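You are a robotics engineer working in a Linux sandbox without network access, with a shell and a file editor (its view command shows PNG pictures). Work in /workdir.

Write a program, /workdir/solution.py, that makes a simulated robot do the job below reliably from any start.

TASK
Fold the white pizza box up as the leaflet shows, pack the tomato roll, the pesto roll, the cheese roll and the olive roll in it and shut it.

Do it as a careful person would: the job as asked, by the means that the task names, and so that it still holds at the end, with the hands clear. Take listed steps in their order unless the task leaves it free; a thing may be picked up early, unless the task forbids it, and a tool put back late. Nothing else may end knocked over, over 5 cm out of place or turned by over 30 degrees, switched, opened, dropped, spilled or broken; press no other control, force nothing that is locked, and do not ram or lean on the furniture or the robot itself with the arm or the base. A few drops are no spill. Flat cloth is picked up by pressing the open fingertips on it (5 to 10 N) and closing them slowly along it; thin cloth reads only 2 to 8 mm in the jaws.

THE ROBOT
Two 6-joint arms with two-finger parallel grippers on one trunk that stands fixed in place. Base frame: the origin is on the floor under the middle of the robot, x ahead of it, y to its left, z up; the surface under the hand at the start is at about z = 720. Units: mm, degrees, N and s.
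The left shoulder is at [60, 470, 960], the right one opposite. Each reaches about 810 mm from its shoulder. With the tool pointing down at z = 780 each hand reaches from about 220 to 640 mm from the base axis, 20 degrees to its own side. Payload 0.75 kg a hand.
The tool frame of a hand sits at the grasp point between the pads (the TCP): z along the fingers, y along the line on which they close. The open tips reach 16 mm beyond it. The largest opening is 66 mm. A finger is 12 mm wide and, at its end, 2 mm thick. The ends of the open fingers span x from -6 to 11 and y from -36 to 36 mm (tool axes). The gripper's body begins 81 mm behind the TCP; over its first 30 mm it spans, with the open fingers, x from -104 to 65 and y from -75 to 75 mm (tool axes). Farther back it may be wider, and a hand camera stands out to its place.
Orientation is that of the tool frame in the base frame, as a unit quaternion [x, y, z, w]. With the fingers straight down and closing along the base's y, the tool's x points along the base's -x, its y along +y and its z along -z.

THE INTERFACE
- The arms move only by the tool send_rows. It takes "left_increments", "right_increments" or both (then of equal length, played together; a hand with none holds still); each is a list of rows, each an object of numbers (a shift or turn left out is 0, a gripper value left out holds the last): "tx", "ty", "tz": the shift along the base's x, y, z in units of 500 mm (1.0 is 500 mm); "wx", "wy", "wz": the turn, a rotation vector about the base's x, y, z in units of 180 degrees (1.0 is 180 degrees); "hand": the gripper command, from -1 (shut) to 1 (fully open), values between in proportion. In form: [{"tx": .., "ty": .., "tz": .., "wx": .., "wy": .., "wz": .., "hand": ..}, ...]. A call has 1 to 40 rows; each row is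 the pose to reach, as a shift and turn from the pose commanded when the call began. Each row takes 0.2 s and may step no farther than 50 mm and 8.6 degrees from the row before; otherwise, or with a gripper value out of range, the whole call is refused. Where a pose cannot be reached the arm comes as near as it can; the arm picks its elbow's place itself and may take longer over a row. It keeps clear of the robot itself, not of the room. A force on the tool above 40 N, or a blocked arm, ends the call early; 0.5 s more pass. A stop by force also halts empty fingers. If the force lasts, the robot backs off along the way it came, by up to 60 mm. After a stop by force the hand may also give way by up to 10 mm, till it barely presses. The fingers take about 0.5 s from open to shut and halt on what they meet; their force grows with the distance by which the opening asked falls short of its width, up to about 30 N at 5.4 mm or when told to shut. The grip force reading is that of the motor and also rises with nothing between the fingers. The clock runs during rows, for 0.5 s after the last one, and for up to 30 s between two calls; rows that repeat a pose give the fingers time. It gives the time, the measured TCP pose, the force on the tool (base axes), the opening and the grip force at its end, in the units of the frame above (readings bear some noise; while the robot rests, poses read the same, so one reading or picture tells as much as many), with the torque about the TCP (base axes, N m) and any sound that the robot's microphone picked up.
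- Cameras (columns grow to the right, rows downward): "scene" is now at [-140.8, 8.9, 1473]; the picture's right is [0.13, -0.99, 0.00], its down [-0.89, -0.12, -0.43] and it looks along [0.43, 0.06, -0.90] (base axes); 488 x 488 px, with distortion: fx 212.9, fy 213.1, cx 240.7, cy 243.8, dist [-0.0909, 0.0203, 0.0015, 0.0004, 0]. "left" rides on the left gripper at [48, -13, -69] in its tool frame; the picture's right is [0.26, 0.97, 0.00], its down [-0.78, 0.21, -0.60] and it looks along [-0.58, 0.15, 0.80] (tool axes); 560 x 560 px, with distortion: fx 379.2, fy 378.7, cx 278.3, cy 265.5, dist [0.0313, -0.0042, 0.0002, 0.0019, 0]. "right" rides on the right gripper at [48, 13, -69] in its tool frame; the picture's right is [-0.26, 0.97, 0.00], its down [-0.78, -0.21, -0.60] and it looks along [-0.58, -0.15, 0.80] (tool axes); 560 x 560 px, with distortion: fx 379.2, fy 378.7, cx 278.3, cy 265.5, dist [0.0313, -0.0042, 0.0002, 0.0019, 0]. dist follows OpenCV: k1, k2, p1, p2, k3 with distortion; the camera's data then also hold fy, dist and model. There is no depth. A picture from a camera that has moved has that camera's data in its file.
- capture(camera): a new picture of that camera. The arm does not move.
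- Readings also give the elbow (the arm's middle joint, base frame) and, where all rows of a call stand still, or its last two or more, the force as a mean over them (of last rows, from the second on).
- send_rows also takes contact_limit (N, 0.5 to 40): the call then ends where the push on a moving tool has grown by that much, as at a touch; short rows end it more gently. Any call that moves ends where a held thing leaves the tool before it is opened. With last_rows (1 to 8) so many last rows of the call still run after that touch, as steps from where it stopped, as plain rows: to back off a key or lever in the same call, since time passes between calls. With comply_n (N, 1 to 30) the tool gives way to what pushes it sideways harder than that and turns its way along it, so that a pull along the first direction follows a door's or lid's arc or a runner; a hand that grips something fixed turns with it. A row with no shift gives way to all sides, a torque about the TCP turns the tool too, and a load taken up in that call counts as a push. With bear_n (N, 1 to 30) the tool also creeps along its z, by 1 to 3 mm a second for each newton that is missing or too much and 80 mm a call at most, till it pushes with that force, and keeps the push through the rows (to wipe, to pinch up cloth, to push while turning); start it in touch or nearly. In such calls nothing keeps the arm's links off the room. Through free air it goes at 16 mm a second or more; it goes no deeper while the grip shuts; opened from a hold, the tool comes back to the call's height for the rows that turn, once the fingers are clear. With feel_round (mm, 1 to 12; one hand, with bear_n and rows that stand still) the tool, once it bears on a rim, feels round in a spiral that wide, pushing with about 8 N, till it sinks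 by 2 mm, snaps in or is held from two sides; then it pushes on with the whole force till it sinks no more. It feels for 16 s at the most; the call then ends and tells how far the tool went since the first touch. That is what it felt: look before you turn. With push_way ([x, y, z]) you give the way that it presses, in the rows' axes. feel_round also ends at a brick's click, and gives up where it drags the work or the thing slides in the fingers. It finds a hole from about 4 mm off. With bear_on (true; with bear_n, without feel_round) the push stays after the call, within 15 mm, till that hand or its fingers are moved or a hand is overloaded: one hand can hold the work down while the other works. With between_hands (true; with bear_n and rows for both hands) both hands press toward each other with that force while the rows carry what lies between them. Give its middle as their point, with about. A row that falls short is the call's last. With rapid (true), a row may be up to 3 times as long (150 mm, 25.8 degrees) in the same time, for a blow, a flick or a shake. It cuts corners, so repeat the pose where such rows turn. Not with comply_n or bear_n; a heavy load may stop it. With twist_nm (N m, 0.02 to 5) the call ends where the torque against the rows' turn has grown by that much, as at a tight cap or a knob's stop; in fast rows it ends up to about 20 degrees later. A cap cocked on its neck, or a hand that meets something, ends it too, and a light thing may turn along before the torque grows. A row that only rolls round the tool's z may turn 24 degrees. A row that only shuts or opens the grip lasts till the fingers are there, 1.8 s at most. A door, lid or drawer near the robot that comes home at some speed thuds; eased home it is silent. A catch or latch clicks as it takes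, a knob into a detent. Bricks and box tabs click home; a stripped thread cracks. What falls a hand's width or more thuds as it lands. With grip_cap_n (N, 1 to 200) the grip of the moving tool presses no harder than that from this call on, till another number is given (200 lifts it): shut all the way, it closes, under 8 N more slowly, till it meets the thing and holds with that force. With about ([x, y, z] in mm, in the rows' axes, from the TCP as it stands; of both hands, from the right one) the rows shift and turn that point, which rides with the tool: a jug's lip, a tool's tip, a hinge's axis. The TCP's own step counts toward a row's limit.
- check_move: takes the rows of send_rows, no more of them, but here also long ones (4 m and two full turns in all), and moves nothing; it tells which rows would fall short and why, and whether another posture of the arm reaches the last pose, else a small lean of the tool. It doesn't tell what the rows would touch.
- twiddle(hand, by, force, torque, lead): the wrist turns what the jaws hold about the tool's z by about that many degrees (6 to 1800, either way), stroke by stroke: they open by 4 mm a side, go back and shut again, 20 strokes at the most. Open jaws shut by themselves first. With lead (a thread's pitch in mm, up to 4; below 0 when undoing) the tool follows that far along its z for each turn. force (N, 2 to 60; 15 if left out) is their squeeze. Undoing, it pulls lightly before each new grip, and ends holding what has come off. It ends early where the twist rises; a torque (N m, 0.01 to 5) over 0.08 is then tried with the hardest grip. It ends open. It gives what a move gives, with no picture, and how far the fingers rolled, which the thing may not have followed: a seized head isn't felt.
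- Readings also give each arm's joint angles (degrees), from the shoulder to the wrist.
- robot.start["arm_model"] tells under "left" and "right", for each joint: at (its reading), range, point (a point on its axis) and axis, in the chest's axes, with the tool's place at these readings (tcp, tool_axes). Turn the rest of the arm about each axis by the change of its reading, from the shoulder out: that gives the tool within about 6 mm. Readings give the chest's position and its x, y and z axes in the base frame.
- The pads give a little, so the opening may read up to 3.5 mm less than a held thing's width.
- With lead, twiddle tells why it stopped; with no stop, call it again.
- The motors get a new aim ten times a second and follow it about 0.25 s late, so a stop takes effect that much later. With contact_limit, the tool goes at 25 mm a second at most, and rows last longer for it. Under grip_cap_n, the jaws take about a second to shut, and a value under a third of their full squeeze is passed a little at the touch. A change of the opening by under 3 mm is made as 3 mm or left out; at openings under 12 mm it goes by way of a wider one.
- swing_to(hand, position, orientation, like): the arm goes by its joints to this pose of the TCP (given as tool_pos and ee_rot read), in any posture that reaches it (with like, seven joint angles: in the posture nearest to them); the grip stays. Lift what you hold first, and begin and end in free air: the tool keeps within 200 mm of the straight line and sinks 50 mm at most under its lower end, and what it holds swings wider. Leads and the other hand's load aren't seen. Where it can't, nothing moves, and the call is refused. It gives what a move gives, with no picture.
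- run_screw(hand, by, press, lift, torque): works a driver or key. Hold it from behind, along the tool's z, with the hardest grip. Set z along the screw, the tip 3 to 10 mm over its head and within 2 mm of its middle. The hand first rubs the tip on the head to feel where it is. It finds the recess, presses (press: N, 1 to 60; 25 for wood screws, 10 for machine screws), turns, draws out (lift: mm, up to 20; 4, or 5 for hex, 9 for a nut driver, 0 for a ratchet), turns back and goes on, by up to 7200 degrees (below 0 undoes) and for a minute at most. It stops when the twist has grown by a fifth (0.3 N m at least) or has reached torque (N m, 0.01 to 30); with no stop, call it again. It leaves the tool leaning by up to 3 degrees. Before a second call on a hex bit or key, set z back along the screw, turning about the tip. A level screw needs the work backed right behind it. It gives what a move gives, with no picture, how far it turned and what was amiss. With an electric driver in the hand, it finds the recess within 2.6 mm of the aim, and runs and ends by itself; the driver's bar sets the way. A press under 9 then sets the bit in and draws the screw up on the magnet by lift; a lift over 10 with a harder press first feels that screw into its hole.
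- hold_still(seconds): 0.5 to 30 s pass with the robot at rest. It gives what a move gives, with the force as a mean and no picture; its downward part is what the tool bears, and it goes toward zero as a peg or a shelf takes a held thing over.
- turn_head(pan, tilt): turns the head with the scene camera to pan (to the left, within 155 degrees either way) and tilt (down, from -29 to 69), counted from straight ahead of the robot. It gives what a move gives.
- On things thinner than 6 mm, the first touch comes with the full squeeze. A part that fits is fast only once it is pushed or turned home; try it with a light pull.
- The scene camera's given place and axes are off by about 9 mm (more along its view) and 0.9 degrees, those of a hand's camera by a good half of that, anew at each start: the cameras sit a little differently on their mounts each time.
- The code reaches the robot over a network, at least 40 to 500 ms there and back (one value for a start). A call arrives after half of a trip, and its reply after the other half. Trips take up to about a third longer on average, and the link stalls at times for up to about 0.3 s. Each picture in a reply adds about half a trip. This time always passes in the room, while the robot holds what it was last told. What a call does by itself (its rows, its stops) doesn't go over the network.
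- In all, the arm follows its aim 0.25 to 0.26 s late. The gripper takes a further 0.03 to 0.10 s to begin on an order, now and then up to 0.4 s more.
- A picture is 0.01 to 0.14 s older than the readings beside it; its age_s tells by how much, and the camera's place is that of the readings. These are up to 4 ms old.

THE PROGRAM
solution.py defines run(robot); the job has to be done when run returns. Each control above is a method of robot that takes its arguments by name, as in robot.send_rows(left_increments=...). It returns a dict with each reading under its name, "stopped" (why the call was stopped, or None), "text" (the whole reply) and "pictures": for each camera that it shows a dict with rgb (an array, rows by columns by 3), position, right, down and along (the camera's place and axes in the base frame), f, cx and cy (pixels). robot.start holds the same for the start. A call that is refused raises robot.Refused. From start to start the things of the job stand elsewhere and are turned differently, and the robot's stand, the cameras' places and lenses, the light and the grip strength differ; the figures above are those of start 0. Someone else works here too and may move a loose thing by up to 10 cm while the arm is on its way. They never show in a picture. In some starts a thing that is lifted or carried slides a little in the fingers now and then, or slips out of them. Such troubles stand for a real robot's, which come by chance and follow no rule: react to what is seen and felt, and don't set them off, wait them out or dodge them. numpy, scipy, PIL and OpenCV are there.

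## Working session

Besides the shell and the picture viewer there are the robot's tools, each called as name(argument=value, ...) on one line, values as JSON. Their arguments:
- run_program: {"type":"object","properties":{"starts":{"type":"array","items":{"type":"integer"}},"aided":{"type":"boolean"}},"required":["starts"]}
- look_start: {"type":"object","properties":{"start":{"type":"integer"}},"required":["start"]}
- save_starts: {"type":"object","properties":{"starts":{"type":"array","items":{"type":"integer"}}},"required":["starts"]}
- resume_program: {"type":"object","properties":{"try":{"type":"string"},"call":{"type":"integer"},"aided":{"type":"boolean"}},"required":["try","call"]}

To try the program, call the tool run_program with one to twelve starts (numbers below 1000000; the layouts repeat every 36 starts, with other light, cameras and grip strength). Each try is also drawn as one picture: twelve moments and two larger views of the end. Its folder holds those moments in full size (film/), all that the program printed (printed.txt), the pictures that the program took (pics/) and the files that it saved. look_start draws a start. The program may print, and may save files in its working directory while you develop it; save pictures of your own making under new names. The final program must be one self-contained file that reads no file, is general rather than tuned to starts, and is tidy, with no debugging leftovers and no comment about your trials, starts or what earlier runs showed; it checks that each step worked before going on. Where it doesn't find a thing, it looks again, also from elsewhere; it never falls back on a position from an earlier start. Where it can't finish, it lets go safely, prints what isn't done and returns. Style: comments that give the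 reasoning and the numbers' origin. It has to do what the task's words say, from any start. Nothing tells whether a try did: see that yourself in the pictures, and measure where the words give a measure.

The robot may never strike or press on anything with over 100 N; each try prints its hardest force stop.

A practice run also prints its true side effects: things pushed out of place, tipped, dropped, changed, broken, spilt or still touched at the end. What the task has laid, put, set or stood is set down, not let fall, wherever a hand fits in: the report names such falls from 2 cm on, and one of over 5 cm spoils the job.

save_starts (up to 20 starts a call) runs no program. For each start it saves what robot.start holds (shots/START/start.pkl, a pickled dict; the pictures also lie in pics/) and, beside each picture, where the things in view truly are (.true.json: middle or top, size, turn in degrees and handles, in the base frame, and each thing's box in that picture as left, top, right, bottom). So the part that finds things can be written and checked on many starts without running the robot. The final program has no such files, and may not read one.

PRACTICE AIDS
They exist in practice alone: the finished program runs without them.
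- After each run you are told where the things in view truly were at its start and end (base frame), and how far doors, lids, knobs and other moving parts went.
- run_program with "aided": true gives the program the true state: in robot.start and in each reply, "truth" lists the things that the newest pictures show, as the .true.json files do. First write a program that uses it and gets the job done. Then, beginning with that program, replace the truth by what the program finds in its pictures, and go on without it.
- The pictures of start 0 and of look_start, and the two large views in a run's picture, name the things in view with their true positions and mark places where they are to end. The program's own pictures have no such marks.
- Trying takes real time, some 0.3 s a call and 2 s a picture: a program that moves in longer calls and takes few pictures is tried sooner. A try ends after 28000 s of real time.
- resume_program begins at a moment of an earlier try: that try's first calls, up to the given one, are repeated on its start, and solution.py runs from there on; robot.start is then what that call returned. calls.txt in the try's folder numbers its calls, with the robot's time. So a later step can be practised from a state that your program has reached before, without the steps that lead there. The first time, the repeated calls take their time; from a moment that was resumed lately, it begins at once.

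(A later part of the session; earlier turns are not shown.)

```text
 carry_by_side(F26) 185lookl [13 13  1]; 192lookr [ 3  0 -1]; 194lookl [14 14  1] NFE-1/-1; 200lookr [ 2 -1 -1]; 202lookl [14 14  1] NFE-1/-1; bend(F18 max156) 219lookl [13 14  1] NFE87/87; bend(F19 max156) 230lookl [12 14  2] NBE89/88; bend(F23 max-4) 248lookl [13 14  2] FFE-4/-4; carry_by_side(F23) 259lookl [12 13  1]; bend(F25 max156) 277lookl [12 14  2] FFE86/86; bend(F22 max156) 289lookl [12 15  2] FBE89/88;
== turn_in_ears ck291 t580 [403.0, 240.0] y-3 FS89 FFE86 FBE88 NS82 NFE87 NBE88
 nip(F35 max27) 307lookl [11 14  2] IW7/9; nip(F35 max42) 323lookl [11 14  1] IW16/19; carry_by_side(F28) 333lookl [17 13  2]; 348cal [-2.  -0.4  0.1  2.4  1.7  1.9] [380.6  64.7  -1. ];
== start_inner_wall ck348 t676 [374.0, 64.0] y-2 IW19 FS86 FFE86 FBE88 NS82 NFE87 NBE88
 353lookl [17 13  2]; 355lookl [17 13  2]; 372lookr [8 1 1]; 377lookl [17 13  2]; 379lookl [17 13  2]; 396lookr [8 1 1]; 401lookl [17 13  2]; 403lookl [17 13  2]; 420lookr [8 2 1];  ! 443 ['roll_front', 'trace'] stopped in row 6 (right hand): the held thing left the tool; []
 roll_front(F32)  ! 457 ['lock_front', 'seat_front']  ['heard: click, click']
 seat_front(F26) 474lookl [17 12  2];
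== lock_front ck474 t889 [374.0, 66.0] y-4 FW89 WT90 IW90 FS90 FFE90 FBE88 NS89 NFE90 NBE88
 nip(F34 max34) 490lookl [17 14  2] LF13/nan; 494lookr [8 2 1]; 496lookl [18 15  2]; 500lookr [7 1 1]; 502lookl [18 16  2]; 506lookr [7 1 1]; 508lookl [18 16  2]; 512lookr [7 2 1]; 514lookl [18 15  2]; 518lookr [8 1 1]; 520lookl [18 16  2];
FAILED 520 GiveUp('the box does not slide') ['raise_back:1603', 'fold:1301', 'slide:1162'] [374.0, 60.0] y-4 FW89 WT90 IW90 FBE88 NS89 NFE90 NBE88

start 79: the program ran to its end; ended at 516 s after 272 calls; force stops 2, the hardest at 46 N; side effects: roll board was pushed out of place; picture: runs/103_start79/film.png
truly, at the start (base frame, mm): white pizza box middle [449.0, 289.0, 721.0], turned -18.0 degrees; tomato roll middle [509.0, -99.0, 742.0], turned -8.0 degrees; white pizza box inside top [449.0, 290.0, 723.0], turned -18.0 degrees; pesto roll middle [420.0, -87.0, 742.0], turned 72.0 degrees; cheese roll middle [496.0, -194.0, 742.0], turned 152.0 degrees; olive roll middle [407.0, -182.0, 742.0], turned -128.0 degrees; white pizza box inner wall middle [395.0, 120.0, 721.0], turned to -0.0 degrees (shut 90.0, open 0.0); white pizza box wall top middle [404.0, 147.0, 721.0], turned to -0.0 degrees (shut 90.0, open 0.0); white pizza box left front ear middle [294.0, 212.0, 721.0], turned to -0.0 degrees (shut 90.0, open 0.0); white pizza box front wall middle [413.0, 174.0, 721.0], turned to -0.0 degrees (shut 90.0, open 0.0); white pizza box left side middle [330.0, 326.0, 721.0], turned to 0.0 degrees (shut 90.0, open 0.0); serving board middle [458.0, -140.0, 726.0], turned -8.0 degrees; white pizza box right front ear middle [531.0, 137.0, 721.0], turned to -0.0 degrees (shut 90.0, open 0.0); white pizza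 box right side middle [568.0, 251.0, 721.0], turned to 0.0 degrees (shut 90.0, open 0.0); white pizza box left back ear middle [366.0, 440.0, 721.0], turned to 0.0 degrees (shut 90.0, open 0.0); white pizza box back wall middle [485.0, 403.0, 721.0], turned to -0.0 degrees (shut 90.0, open 0.0)
truly, at the end (base frame, mm): white pizza box middle [406.0, 242.0, 722.0], turned -1.0 degrees; tomato roll middle [448.0, -237.0, 742.0], turned -8.0 degrees; white pizza box inside top [406.0, 244.0, 723.0], turned -1.0 degrees; pesto roll middle [359.0, -225.0, 742.0], turned 72.0 degrees; cheese roll middle [435.0, -332.0, 742.0], turned 152.0 degrees; olive roll middle [346.0, -320.0, 742.0], turned -128.0 degrees; white pizza box left front ear middle [301.0, 124.0, 747.0], turned to -0.8 degrees (shut 90.0, open 0.0); white pizza box left side middle [303.0, 244.0, 747.0], turned to 82.6 degrees (shut 90.0, open 0.0); white pizza box left back ear middle [305.0, 363.0, 747.0], turned to -0.8 degrees (shut 90.0, open 0.0); white pizza box back wall middle [408.0, 362.0, 721.0], turned to -0.0 degrees (shut 90.0, open 0.0); white pizza box inner wall middle [403.0, 65.0, 721.0], turned to 0.0 degrees (shut 90.0, open 0.0); white pizza box wall top middle [403.0, 94.0, 722.0], turned to -0.0 degrees (shut 90.0, open 0.0); white pizza box front wall middle [404.0, 123.0, 722.0], turned to 0.0 degrees (shut 90.0, open 0.0); white pizza box right side middle [506.0, 241.0, 747.0], turned to 86.0 degrees (shut 90.0, open 0.0); white pizza box right back ear middle [519.0, 358.0, 746.0], turned to -21.1 degrees (shut 90.0, open 0.0); white pizza box left lid wing middle [295.0, 482.0, 722.0], turned to 0.0 degrees (shut 90.0, open 0.0)
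truly, parts that move: white pizza box inner wall turns from 90 (shut) to 0 (open) degrees: -0 at the start, -0 to 0.1 on the way, 0 at the end; white pizza box wall top turns from 90 (shut) to 0 (open) degrees: -0 at the start, -0 to 0.2 on the way, -0 at the end; white pizza box left front ear turns from 90 (shut) to 0 (open) degrees: -0 at the start, -9.3 to 0.3 on the way, -0.8 at the end; white pizza box front wall turns from 90 (shut) to 0 (open) degrees: -0 at the start, -0 to 0.2 on the way, 0 at the end; white pizza box left side turns from 90 (shut) to 0 (open) degrees: 0 at the start, 0 to 140.9 on the way, 82.6 at the end; white pizza box right front ear turns from 90 (shut) to 0 (open) degrees: -0 at the start, -44.8 to -0 on the way, -20.8 at the end; white pizza box right side turns from 90 (shut) to 0 (open) degrees: 0 at the start, 0 to 152.6 on the way, 86 at the end; white pizza box left back ear turns from 90 (shut) to 0 (open) degrees: 0 at the start, -9.5 to 0.1 on the way, -0.8 at the end
 survey_box survey_board 20cal [ 0.   0.4 -0.3 -4.5 -0.1 -2.1] [454.  300.6 -16.9]; 35cal [ 0.4  0.6 -0.4 -1.4  0.9  1.6] [447.8 289.8 -17.3]; edge 234.0;
== get_ready ck37 t70 [449.0, 289.0] y-18 
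 39board [ 461. -134.   -9.] [458.0, -140.0]; 41board [ 462. -133.   -9.] [458.0, -140.0]; drag_board(F27) 55board [ 401. -273.   -8.] [397.0, -279.0];
== make_room ck56 t98 [449.0, 289.0] y-18 
 58lookl [ 5 11  1]; drag_box(F18) 69lookl [7 9 1]; nip(F32 max5) 85lookl [ 7 11  1] FS1/2; nip(F32 max34) 101lookl [ 9 10  1] FS12/14; drag_box(F24) 112lookl [ 7 10  1]; sweep(F29 max153) 129lookl [ 7 11  1] FS90/90 FFE9/-21 FBE-17/-21; carry_by_side(F24) 142lookl [ 8 11  0];  ! 155 ['fold', 'nip'] stopped in row 2 (left hand): the force on the tool passed i []
 nip(F37 max35) 158lookl [ 6 10  1] NS13/14; carry_by_side(F26) 168lookl [ 7 11  1];  ! 179 ['fold', 'sweep'] stopped in row 29 (left hand): the force on the tool passed  []
 sweep(F27 max141) 185lookl [ 7 12  1] NS83/83 NFE5/-1 NBE-0/-1;
== raise_sides ck187 t381 [419.0, 215.0] y-2 FS86 FFE-21 FBE-21 NS83 NFE-1 NBE-1
 carry_by_side(F23) 197lookl [5 8 1]; 204lookr [0 2 1]; 213lookl [ 7 10  1]; 215lookl [ 7 10  1] NFE-2/-1; 222lookr [0 2 0]; 224lookl [ 8 10  1] NFE-1/-1; 230lookr [0 1 0]; 232lookl [ 8 11  1] NFE-1/-1; 238lookr [0 1 0]; 240lookl [ 8 10  1] NFE-1/-1; 246lookr [0 1 0]; 248lookl [ 9 11  1] NFE-1/-1; 254lookr [0 1 0]; 256lookl [ 8 11  1] NFE-1/-1; 262lookr [0 1 0]; 264lookl [ 8 11  1] NFE-1/-1; 270lookr [0 1 0]; 272lookl [ 8 11  1] NFE-1/-1;
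FAILED 272 GiveUp('the near front ear does not stay folded') ['turn_in_ears:1459', 'fold:1305'] [406.0, 242.0] y-1 FS86 FBE-21 NS83 NFE-1 NBE-1

start 80: the program ran to its end; ended at 961 s after 473 calls; force stops 3, the hardest at 48 N; side effects: roll board was pushed out of place; picture: runs/103_start80/film.png
truly, at the start (base frame, mm): white pizza box middle [421.0, 351.0, 721.0], turned -11.0 degrees; tomato roll middle [512.0, -45.0, 742.0], turned -7.0 degrees; white pizza box inside top [422.0, 353.0, 723.0], turned -11.0 degrees; pesto roll middle [422.0, -33.0, 742.0], turned 73.0 degrees; cheese roll middle [499.0, -140.0, 742.0], turned 153.0 degrees; olive roll middle [410.0, -128.0, 742.0], turned -127.0 degrees; white pizza box front wall middle [398.0, 234.0, 721.0], turned to -0.0 degrees (shut 90.0, open 0.0); white pizza box left side middle [299.0, 375.0, 721.0], turned to 0.0 degrees (shut 90.0, open 0.0); white pizza box wall top middle [393.0, 205.0, 721.0], turned to -0.0 degrees (shut 90.0, open 0.0); white pizza box left front ear middle [276.0, 258.0, 721.0], turned to -0.0 degrees (shut 90.0, open 0.0); white pizza box inner wall middle [387.0, 178.0, 721.0], turned to -0.0 degrees (shut 90.0, open 0.0); white pizza box right side middle [544.0, 327.0, 721.0], turned to 0.0 degrees (shut 90.0, open 0.0); white pizza box back wall middle [445.0, 469.0, 721.0], turned to -0.0 degrees (shut 90.0, open 0.0); white pizza box right front ear middle [520.0, 209.0, 721.0], turned to -0.0 degrees (shut 90.0, open 0.0); white pizza box left back ear middle [322.0, 492.0, 721.0], turned to 0.0 degrees (shut 90.0, open 0.0); white pizza box right back ear middle [567.0, 444.0, 721.0], turned to 0.0 degrees (shut 90.0, open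 0.0)
truly, at the end (base frame, mm): white pizza box middle [403.0, 68.0, 722.0], turned 0.0 degrees; tomato roll middle [452.0, -238.0, 742.0], turned -8.0 degrees; white pizza box inside top [403.0, 70.0, 723.0], turned 0.0 degrees; pesto roll middle [363.0, -227.0, 742.0], turned 73.0 degrees; cheese roll middle [440.0, -333.0, 742.0], turned 153.0 degrees; olive roll middle [351.0, -322.0, 742.0], turned -127.0 degrees; white pizza box left back ear middle [332.0, 161.0, 747.0], turned to 87.4 degrees (shut 90.0, open 0.0); white pizza box left front ear middle [332.0, -22.0, 747.0], turned to 89.6 degrees (shut 90.0, open 0.0); white pizza box wall top middle [402.0, -23.0, 773.0], turned to 88.6 degrees (shut 90.0, open 0.0); white pizza box left side middle [303.0, 69.0, 747.0], turned to 89.2 degrees (shut 90.0, open 0.0); white pizza box left lid wing middle [290.0, 307.0, 722.0], turned to 0.1 degrees (shut 90.0, open 0.0); white pizza box inner wall middle [402.0, -19.0, 748.0], turned to 90.6 degrees (shut 90.0, open 0.0); white pizza box front wall middle [402.0, -26.0, 747.0], turned to 89.4 degrees (shut 90.0, open 0.0); white pizza box back wall middle [403.0, 188.0, 722.0], turned to -0.0 degrees (shut 90.0, open 0.0); white pizza box lid middle [404.0, 302.0, 721.0], turned to 0.0 degrees (shut 90.0, open 0.0); white pizza box right back ear middle [474.0, 160.0, 747.0], turned to 87.5 degrees (shut 90.0, open 0.0)
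truly, parts that move: white pizza box front wall turns from 90 (shut) to 0 (open) degrees: -0 at the start, -2 to 90.7 on the way, 89.4 at the end; white pizza box left side turns from 90 (shut) to 0 (open) degrees: 0 at the start, 0 to 141.3 on the way, 89.2 at the end; white pizza box wall top turns from 90 (shut) to 0 (open) degrees: -0 at the start, -0.1 to 97.3 on the way, 88.6 at the end; white pizza box left front ear turns from 90 (shut) to 0 (open) degrees: -0 at the start, -11.1 to 154.6 on the way, 89.6 at the end; white pizza box inner wall turns from 90 (shut) to 0 (open) degrees: -0 at the start, -0.1 to 109.3 on the way, 90.6 at the end; white pizza box right side turns from 90 (shut) to 0 (open) degrees: 0 at the start, 0 to 149 on the way, 89.9 at the end; white pizza box back wall turns from 90 (shut) to 0 (open) degrees: -0 at the start, -0.8 to 0.1 on the way, -0 at the end; white pizza box right front ear turns from 90 (shut) to 0 (open) degrees: -0 at the start, -31.1 to 147.7 on the way, 89.6 at the end

== make_room ck56 t98 [421.0, 351.0] y-11 
 58lookl [ -8 -13  -1]; drag_box(F21) 69lookl [-10 -11   0]; drag_box(F21) 80lookl [-11 -11  -1]; nip(F37 max10) 96lookl [ -9 -11  -1] FS10/10; drag_box(F20) 107lookl [-10 -11  -1]; sweep(F30 max149) 124lookl [-10 -12  -1] FS89/89 FFE-14/-14 FBE-15/-15; carry_by_side(F28) 137lookl [-10 -12   0];  ! 148 ['fold', 'nip'] stopped in row 17 (left hand): the force on the tool passed  []
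 nip(F33 max11) 153lookl [-11 -13   0] NS11/11; carry_by_side(F30) 163lookl [-10 -13  -1];  ! 174 ['fold', 'sweep'] stopped in row 30 (left hand): the force on the tool passed  []
 sweep(F31 max141) 180lookl [-11 -12  -1] NS84/84 NFE2/-1 NBE-0/-1;
== raise_sides ck182 t373 [437.0, 238.0] y0 FS85 FFE-14 FBE-15 NS84 NFE-1 NBE-1
 carry_by_side(F27) 192lookl [ -9 -12  -1]; 202lookl [-10 -12  -1]; bend(F30 max155) 212lookl [-11 -11  -1] NFE87/88; bend(F26 max158) 223lookl [-10 -11  -1] NBE88/88; bend(F24 max148) 242lookl [-11 -13   0] FFE87/87; bend(F22 max155) 254lookl [ -9 -13   0] FBE88/88;
== turn_in_ears ck256 t558 [414.0, 262.0] y1 FS88 FFE87 FBE88 NS83 NFE88 NBE88
 nip(F36 max28) 272lookl [-13 -12   0] IW7/9; carry_by_side(F23) 282lookl [-11 -12  -1]; nip(F36 max40) 298lookl [-12 -12  -1] IW15/17; carry_by_side(F29) 308lookl [-14 -12   0]; 323cal [ 0.6 -0.5  0.7 -0.7  0.2  0.9] [396.5  89.6  -0. ];
== start_inner_wall ck323 t681 [404.0, 92.0] y0 IW17 FFE87 NS83 NFE88
 carry_by_side(F30) 333lookl [-14 -12  -1];  ! 355 ['lock_front', 'roll_front'] stopped in row 3 (right hand): the held thing left the tool; []
 roll_front(F32)  ! 367 ['lock_front', 'seat_front']  ['heard: click, click']
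 seat_front(F33) 386lookl [-14 -11  -1];
== lock_front ck386 t808 [402.0, 78.0] y0 FW89 WT89 IW91 FS90 FFE90 FBE88 NS89 NFE90 NBE87
 391lookr [-9 -1 -1]; 393lookl [-13 -10  -1]; nip(F31 max8) 409lookl [-12 -11  -1] LF7/nan; 413lookr [-8  2 -1]; 415lookl [-13 -10  -1]; 419lookr [-8  1 -1]; 421lookl [-13 -10  -1]; 425lookr [-8  2 -1]; 427lookl [-13 -10  -1];  ! 440 ['fold', 'nip'] stopped in row 1 (left hand): the force on the tool passed i []
 nip(F37 max43) 443lookl [-13 -11  -1] LF18/nan; 447lookr [-8  3 -1]; 449lookl [-13 -10  -1]; 453lookr [-8  2 -1]; 455lookl [-13 -10  -1]; 459lookr [-9  3 -1]; 461lookl [-13 -10  -1]; 465lookr [-8  3 -1]; 467lookl [-13 -10  -1]; 471lookr [-9  2 -1]; 473lookl [-13 -10  -1];
FAILED 473 GiveUp('the box does not slide') ['raise_back:1603', 'fold:1301', 'slide:1162'] [403.0, 68.0] y0 FW89 WT89 IW91 FFE90 NS89 NFE90 NBE87

start 82: the program ran to its end; ended at 1438 s after 670 calls; force stops 1, the hardest at 40 N; side effects: none; picture: runs/103_start82/film.png
truly, at the start (base frame, mm): white pizza box middle [367.0, 192.0, 721.0], turned 19.0 degrees; tomato roll middle [368.0, -88.0, 742.0], turned 78.0 degrees; white pizza box inside top [366.0, 193.0, 723.0], turned 19.0 degrees; pesto roll middle [350.0, -176.0, 742.0], turned 158.0 degrees; cheese roll middle [462.0, -107.0, 742.0], turned -122.0 degrees; olive roll middle [444.0, -195.0, 742.0], turned -42.0 degrees; white pizza box front wall middle [406.0, 79.0, 721.0], turned to -0.0 degrees (shut 90.0, open 0.0); white pizza box wall top middle [416.0, 51.0, 721.0], turned to -0.0 degrees (shut 90.0, open 0.0); white pizza box inner wall middle [425.0, 24.0, 721.0], turned to -0.0 degrees (shut 90.0, open 0.0); white pizza box right side middle [485.0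, 233.0, 721.0], turned to 0.0 degrees (shut 90.0, open 0.0); white pizza box right front ear middle [524.0, 119.0, 721.0], turned to -0.0 degrees (shut 90.0, open 0.0); white pizza box left side middle [249.0, 151.0, 721.0], turned to 0.0 degrees (shut 90.0, open 0.0); white pizza box left front ear middle [289.0, 38.0, 721.0], turned to -0.0 degrees (shut 90.0, open 0.0); white pizza box back wall middle [328.0, 305.0, 721.0], turned to -0.0 degrees (shut 90.0, open 0.0); white pizza box right back ear middle [445.0, 345.0, 721.0], turned to 0.0 degrees (shut 90.0, open 0.0); serving board middle [406.0, -142.0, 726.0], turned 78.0 degrees
truly, at the end (base frame, mm): white pizza box middle [420.0, 113.0, 721.0], turned -3.0 degrees; white pizza box back wall middle [425.0, 208.0, 747.0], turned to 87.5 degrees (shut 90.0, open 0.0); white pizza box lid middle [421.0, 120.0, 774.0], turned to 91.4 degrees (shut 90.0, open 0.0); white pizza box left lid wing middle [326.0, 121.0, 754.0], turned to 89.8 degrees (shut 90.0, open 0.0); white pizza box left side middle [321.0, 117.0, 747.0], turned to 89.8 degrees (shut 90.0, open 0.0)
truly, parts that move: white pizza box front wall turns from 90 (shut) to 0 (open) degrees: -0 at the start, -1.8 to 90.5 on the way, 89.4 at the end; white pizza box wall top turns from 90 (shut) to 0 (open) degrees: -0 at the start, -0.2 to 96.6 on the way, 87.2 at the end; white pizza box inner wall turns from 90 (shut) to 0 (open) degrees: -0 at the start, -0 to 109.1 on the way, 92 at the end; white pizza box right side turns from 90 (shut) to 0 (open) degrees: 0 at the start, 0 to 148 on the way, 89.8 at the end; white pizza box right front ear turns from 90 (shut) to 0 (open) degrees: -0 at the start, -27.8 to 153.2 on the way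, 89.6 at the end; white pizza box left side turns from 90 (shut) to 0 (open) degrees: 0 at the start, 0 to 149.7 on the way, 89.8 at the end; white pizza box left front ear turns from 90 (shut) to 0 (open) degrees: -0 at the start, -34.6 to 154.8 on the way, 89.6 at the end; white pizza box back wall turns from 90 (shut) to 0 (open) degrees: -0 at the start, -0.8 to 90.5 on the way, 87.5 at the end
 FBE89/88;
== turn_in_ears ck246 t531 [414.0, 262.0] y0 FS87 FFE88 FBE88 NS90 NFE88 NBE88
 nip(F33 max3) 262lookl [ 0 -4 -1] IW1/2; nip(F35 max30) 278lookl [ 0 -3  0] IW9/11; carry_by_side(F20) 288lookl [ 0 -3 -1]; nip(F33 max41) 304lookl [ 2 -4 -1] IW15/18; carry_by_side(F27) 314lookl [-1 -3  0]; 329cal [-1.1 -0.5 -0.2  3.8  0.1  1. ] [392.8  80.8  -0.4];
== start_inner_wall ck329 t682 [392.0, 80.0] y0 IW18 FFE88 NS90 NFE88
  ! 350 ['roll_front', 'trace'] stopped in row 6 (right hand): the held thing left the tool; []
 roll_front(F28)  ! 360 ['lock_front', 'seat_front']  ['heard: click, click']
 seat_front(F28) 382lookl [-1 -3 -1];
== lock_front ck382 t788 [392.0, 79.0] y0 FW89 WT88 IW91 FS90 FFE90 FBE88 NS90 NFE90 NBE88
 nip(F37 max33) 398lookl [-1 -2 -1] LF12/nan; 405lookl [-1 -4  0]; lift_lid(F26 max0) 415lookl [ 0 -4 -1] BW34/34 L-1/nan LF18/nan;
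== raise_back ck415 t864 [421.0, 38.0] y0 FW90 WT88 IW92 BW34 FS90 FFE90 FBE90 NS90 NFE90 NBE90
 418lookl [-1 -3 -1]; bend(F19 max150) 430lookl [-1 -1 -1] FWG87/nan BW34/nan; 433lookl [-1 -4 -1]; bend(F25 max153) 444lookl [-4 -3 -1] NWG57/nan BW33/33; 448lookl [-2 -5 -1]; bend(F19 max90) 458lookl [-3 -2 -1] NWG61/nan BW25/24; 462lookl [-1 -4 -1]; bend(F17 max90) 473lookl [-4 -1  0] NWG87/nan BW16/16; 476lookl [-1 -5 -1]; 478lookl [-2 -2 -1] LF-2/-1 BW15/nan; bend(F23 max130) 489lookl [-2 -2 -1] LF60/76; 491lookl [-2 -2 -1] LF80/76 BW15/nan; bend(F21 max129) 502lookl [-2 -2 -1] LF81/77;
== fold_lid_flaps ck506 t1132 [418.0, 14.0] y0 L-2 LF77 FWG88 NWG90
 508lookr [ 0  2 -1]; 511board [ 397. -273.  -13.] [385.0, -275.0]; move_roll(F27) 527lookr [-1  0 -1]; 530board [ 398. -275.  -14.] [385.0, -275.0]; move_roll(F23) 546lookr [ 0  1 -1]; 549board [ 399. -274.  -12.] [385.0, -275.0]; move_roll(F25) 565lookr [-1  1 -1]; 568board [ 382. -270.  -13.] [385.0, -275.0]; move_roll(F22) 584lookr [ 0  1 -1];
== pack ck585 t1270 [416.0, 14.0] y0 FW89 WT87 IW92 BW16 LF77 FS90 FFE90 NS90 NFE90 NBE90
 587lookl [-1 -3 -1] BW16/16 L-1/-2 LF81/nan; close_lid(F32) 626lookl [-1 -6 -1] L94/94 BW84/88 LF90/86;
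== shut ck626 t1364 [419.0, 9.0] y-1 WT87 BW88 L94 LF86 FBE90 NS90 NWG90 NFE90 NBE90
 drag_box(F24) 637lookl [ 0 11 -1]; 642lookl [ 0  9 -1]; drag_box(F24) 651lookl [-1 -6  0]; 654board [ 380. -272.  -13.] [385.0, -275.0]; drag_board(F26) 668board [ 426. -139.  -12.] [431.0, -141.0];
== put_board_back ck668 t1433 [420.0, 113.0] y-3 FW89 WT87 IW92 L91 LF88 FFE90 NS90 NWG90 NFE90
END [420.0, 113.0] y-3 BW88 L91 FBE90 NS90 NWG90

start 86: the program ran to its end; ended at 1181 s after 600 calls; force stops 3, the hardest at 40 N; side effects: none; picture: runs/103_start86/film.png
truly, at the start (base frame, mm): white pizza box middle [457.0, 262.0, 721.0], turned -20.0 degrees; tomato roll middle [409.0, -182.0, 742.0], turned -180.0 degrees; white pizza box inside top [457.0, 263.0, 723.0], turned -20.0 degrees; pesto roll middle [499.0, -182.0, 742.0], turned -100.0 degrees; cheese roll middle [409.0, -86.0, 742.0], turned -20.0 degrees; olive roll middle [499.0, -86.0, 742.0], turned 60.0 degrees; white pizza box inner wall middle [395.0, 96.0, 721.0], turned to -0.0 degrees (shut 90.0, open 0.0); white pizza box wall top middle [405.0, 122.0, 721.0], turned to -0.0 degrees (shut 90.0, open 0.0); white pizza box left front ear middle [298.0, 192.0, 721.0], turned to -0.0 degrees (shut 90.0, open 0.0); white pizza box front wall middle [415.0, 149.0, 721.0], turned to -0.0 degrees (shut 90.0, open 0.0); serving board middle [454.0, -134.0, 726.0], turned -180.0 degrees; white pizza box left side middle [340.0, 305.0, 721.0], turned to 0.0 degrees (shut 90.0, open 0.0); white pizza box right front ear middle [532.0, 106.0, 721.0], turned to -0.0 degrees (shut 90.0, open 0.0); white pizza box right side middle [574.0, 219.0, 721.0], turned to 0.0 degrees (shut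 90.0, open 0.0); white pizza box left back ear middle [381.0, 417.0, 721.0], turned to 0.0 degrees (shut 90.0, open 0.0); white pizza box back wall middle [498.0, 374.0, 721.0], turned to -0.0 degrees (shut 90.0, open 0.0)
truly, at the end (base frame, mm): white pizza box middle [413.0, 101.0, 721.0], turned 0.0 degrees; white pizza box back wall middle [413.0, 196.0, 747.0], turned to 87.6 degrees (shut 90.0, open 0.0); white pizza box lid middle [413.0, 108.0, 770.0], turned to 94.3 degrees (shut 90.0, open 0.0)
truly, parts that move: white pizza box inner wall turns from 90 (shut) to 0 (open) degrees: -0 at the start, -0 to 109.2 on the way, 90.7 at the end; white pizza box wall top turns from 90 (shut) to 0 (open) degrees: -0 at the start, -0.2 to 97.5 on the way, 88.5 at the end; white pizza box left front ear turns from 90 (shut) to 0 (open) degrees: -0 at the start, -10.4 to 155.5 on the way, 89.6 at the end; white pizza box front wall turns from 90 (shut) to 0 (open) degrees: -0 at the start, -1.8 to 92.9 on the way, 89.4 at the end; white pizza box left side turns from 90 (shut) to 0 (open) degrees: 0 at the start, 0 to 141 on the way, 89.6 at the end; white pizza box right front ear turns from 90 (shut) to 0 (open) degrees: -0 at the start, -38.5 to 149.7 on the way, 89.6 at the end; white pizza box right side turns from 90 (shut) to 0 (open) degrees: 0 at the start, 0 to 150.9 on the way, 90 at the end; white pizza box left back ear turns from 90 (shut) to 0 (open) degrees: 0 at the start, -10.6 to 157.5 on the way, 89.6 at the end
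(F25 max158) 208lookl [9 5 0] NBE88/88; bend(F17 max150) 227lookl [9 5 0] FFE87/87; bend(F20 max155) 239lookl [8 5 0] FBE89/89;
== turn_in_ears ck241 t493 [398.0, 248.0] y2 FS89 FFE87 FBE89 NS84 NFE88 NBE88
 nip(F35 max20) 257lookl [8 5 0] IW3/5; nip(F35 max34) 273lookl [8 4 0] IW11/14; carry_by_side(F28) 283lookl [10  5  1]; 298cal [ 0.5  0.6 -0.5 -3.4  1.   3.1] [387.5  66.9   0.5];
== start_inner_wall ck298 t590 [382.0, 70.0] y0 IW14 FS86 FFE87 FBE89 NS84 NFE88 NBE88
 303lookl [11  4  1]; carry_by_side(F32) 311lookl [10  4  0];  ! 332 ['roll_front', 'trace'] stopped in row 14 (right hand): the held thing left the tool []
  ! 334 ['lock_front', 'roll_front'] stopped in row 3 (right hand): the held thing left the tool; []
 roll_front(F38)  ! 346 ['lock_front', 'seat_front']  ['heard: click, click']
 seat_front(F28) 364lookl [9 4 0];
== lock_front ck364 t716 [381.0, 70.0] y0 FW89 WT90 IW90 FS90 FFE90 FBE89 NS89 NFE90 NBE88
  ! 375 ['fold', 'nip'] stopped in row 17 (left hand): the force on the tool passed  []
 nip(F33 max15) 380lookl [7 5 0] LF14/nan; 384lookr [ 5 -4  0]; 390lookl [11  5  0]; lift_lid(F26 max0) 400lookl [10  5  1] BW35/34 L-2/nan LF15/nan;
== raise_back ck400 t792 [415.0, 43.0] y0 FW90 WT89 IW91 BW34 FS90 FFE90 FBE90 NS89 NFE90 NBE90
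 403lookl [9 4 0]; bend(F22 max150) 415lookl [10  7  0] FWG87/nan BW34/nan; 418lookl [9 6 0]; bend(F28 max151) 430lookl [9 8 0] NWG89/nan BW34/nan; 433lookl [9 4 1]; 435lookl [9 8 0] LF-1/-2 BW33/nan; bend(F26 max129) 446lookl [6 8 0] LF78/nan;
== fold_lid_flaps ck450 t926 [412.0, 18.0] y0 BW32 L-1 LF75 FWG87 NWG88 NBE90
 452lookr [ 4 -6  0]; 455board [ 405. -263.    0.] [401.0, -262.0]; move_roll(F27) 471lookr [ 4 -4  0]; 474board [ 403. -262.    1.] [401.0, -262.0]; move_roll(F27) 490lookr [ 5 -5  0]; 493board [ 404. -261.    2.] [401.0, -262.0]; move_roll(F28) 509lookr [ 5 -5  0]; 512board [ 405. -263.    0.] [401.0, -262.0]; move_roll(F26) 528lookr [ 5 -5  0];
== pack ck529 t1046 [412.0, 18.0] y0 FW89 WT88 IW91 BW32 LF75 FS90 FFE90 NS89 NFE90 NBE90
 531lookl [8 4 0] BW32/32 L-1/-1 LF78/nan; close_lid(F23) 570lookl [12  4  0] L93/92 BW87/88 LF90/87;
== shut ck570 t1133 [413.0, 16.0] y0 WT88 BW88 L92 LF87 FBE90 NS90 NWG88 NFE90 NBE90
 drag_box(F27) 581lookl [8 3 0]; 584board [ 403. -262.    2.] [401.0, -262.0]; drag_board(F35) 598board [ 462. -139.   -2.] [458.0, -127.0];
== put_board_back ck598 t1176 [413.0, 101.0] y0 FW89 WT88 IW91 L94 LF86 FFE90 NS90 NWG88 NFE90
END [413.0, 101.0] y0 BW88 L94 FBE90 NBE90
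```

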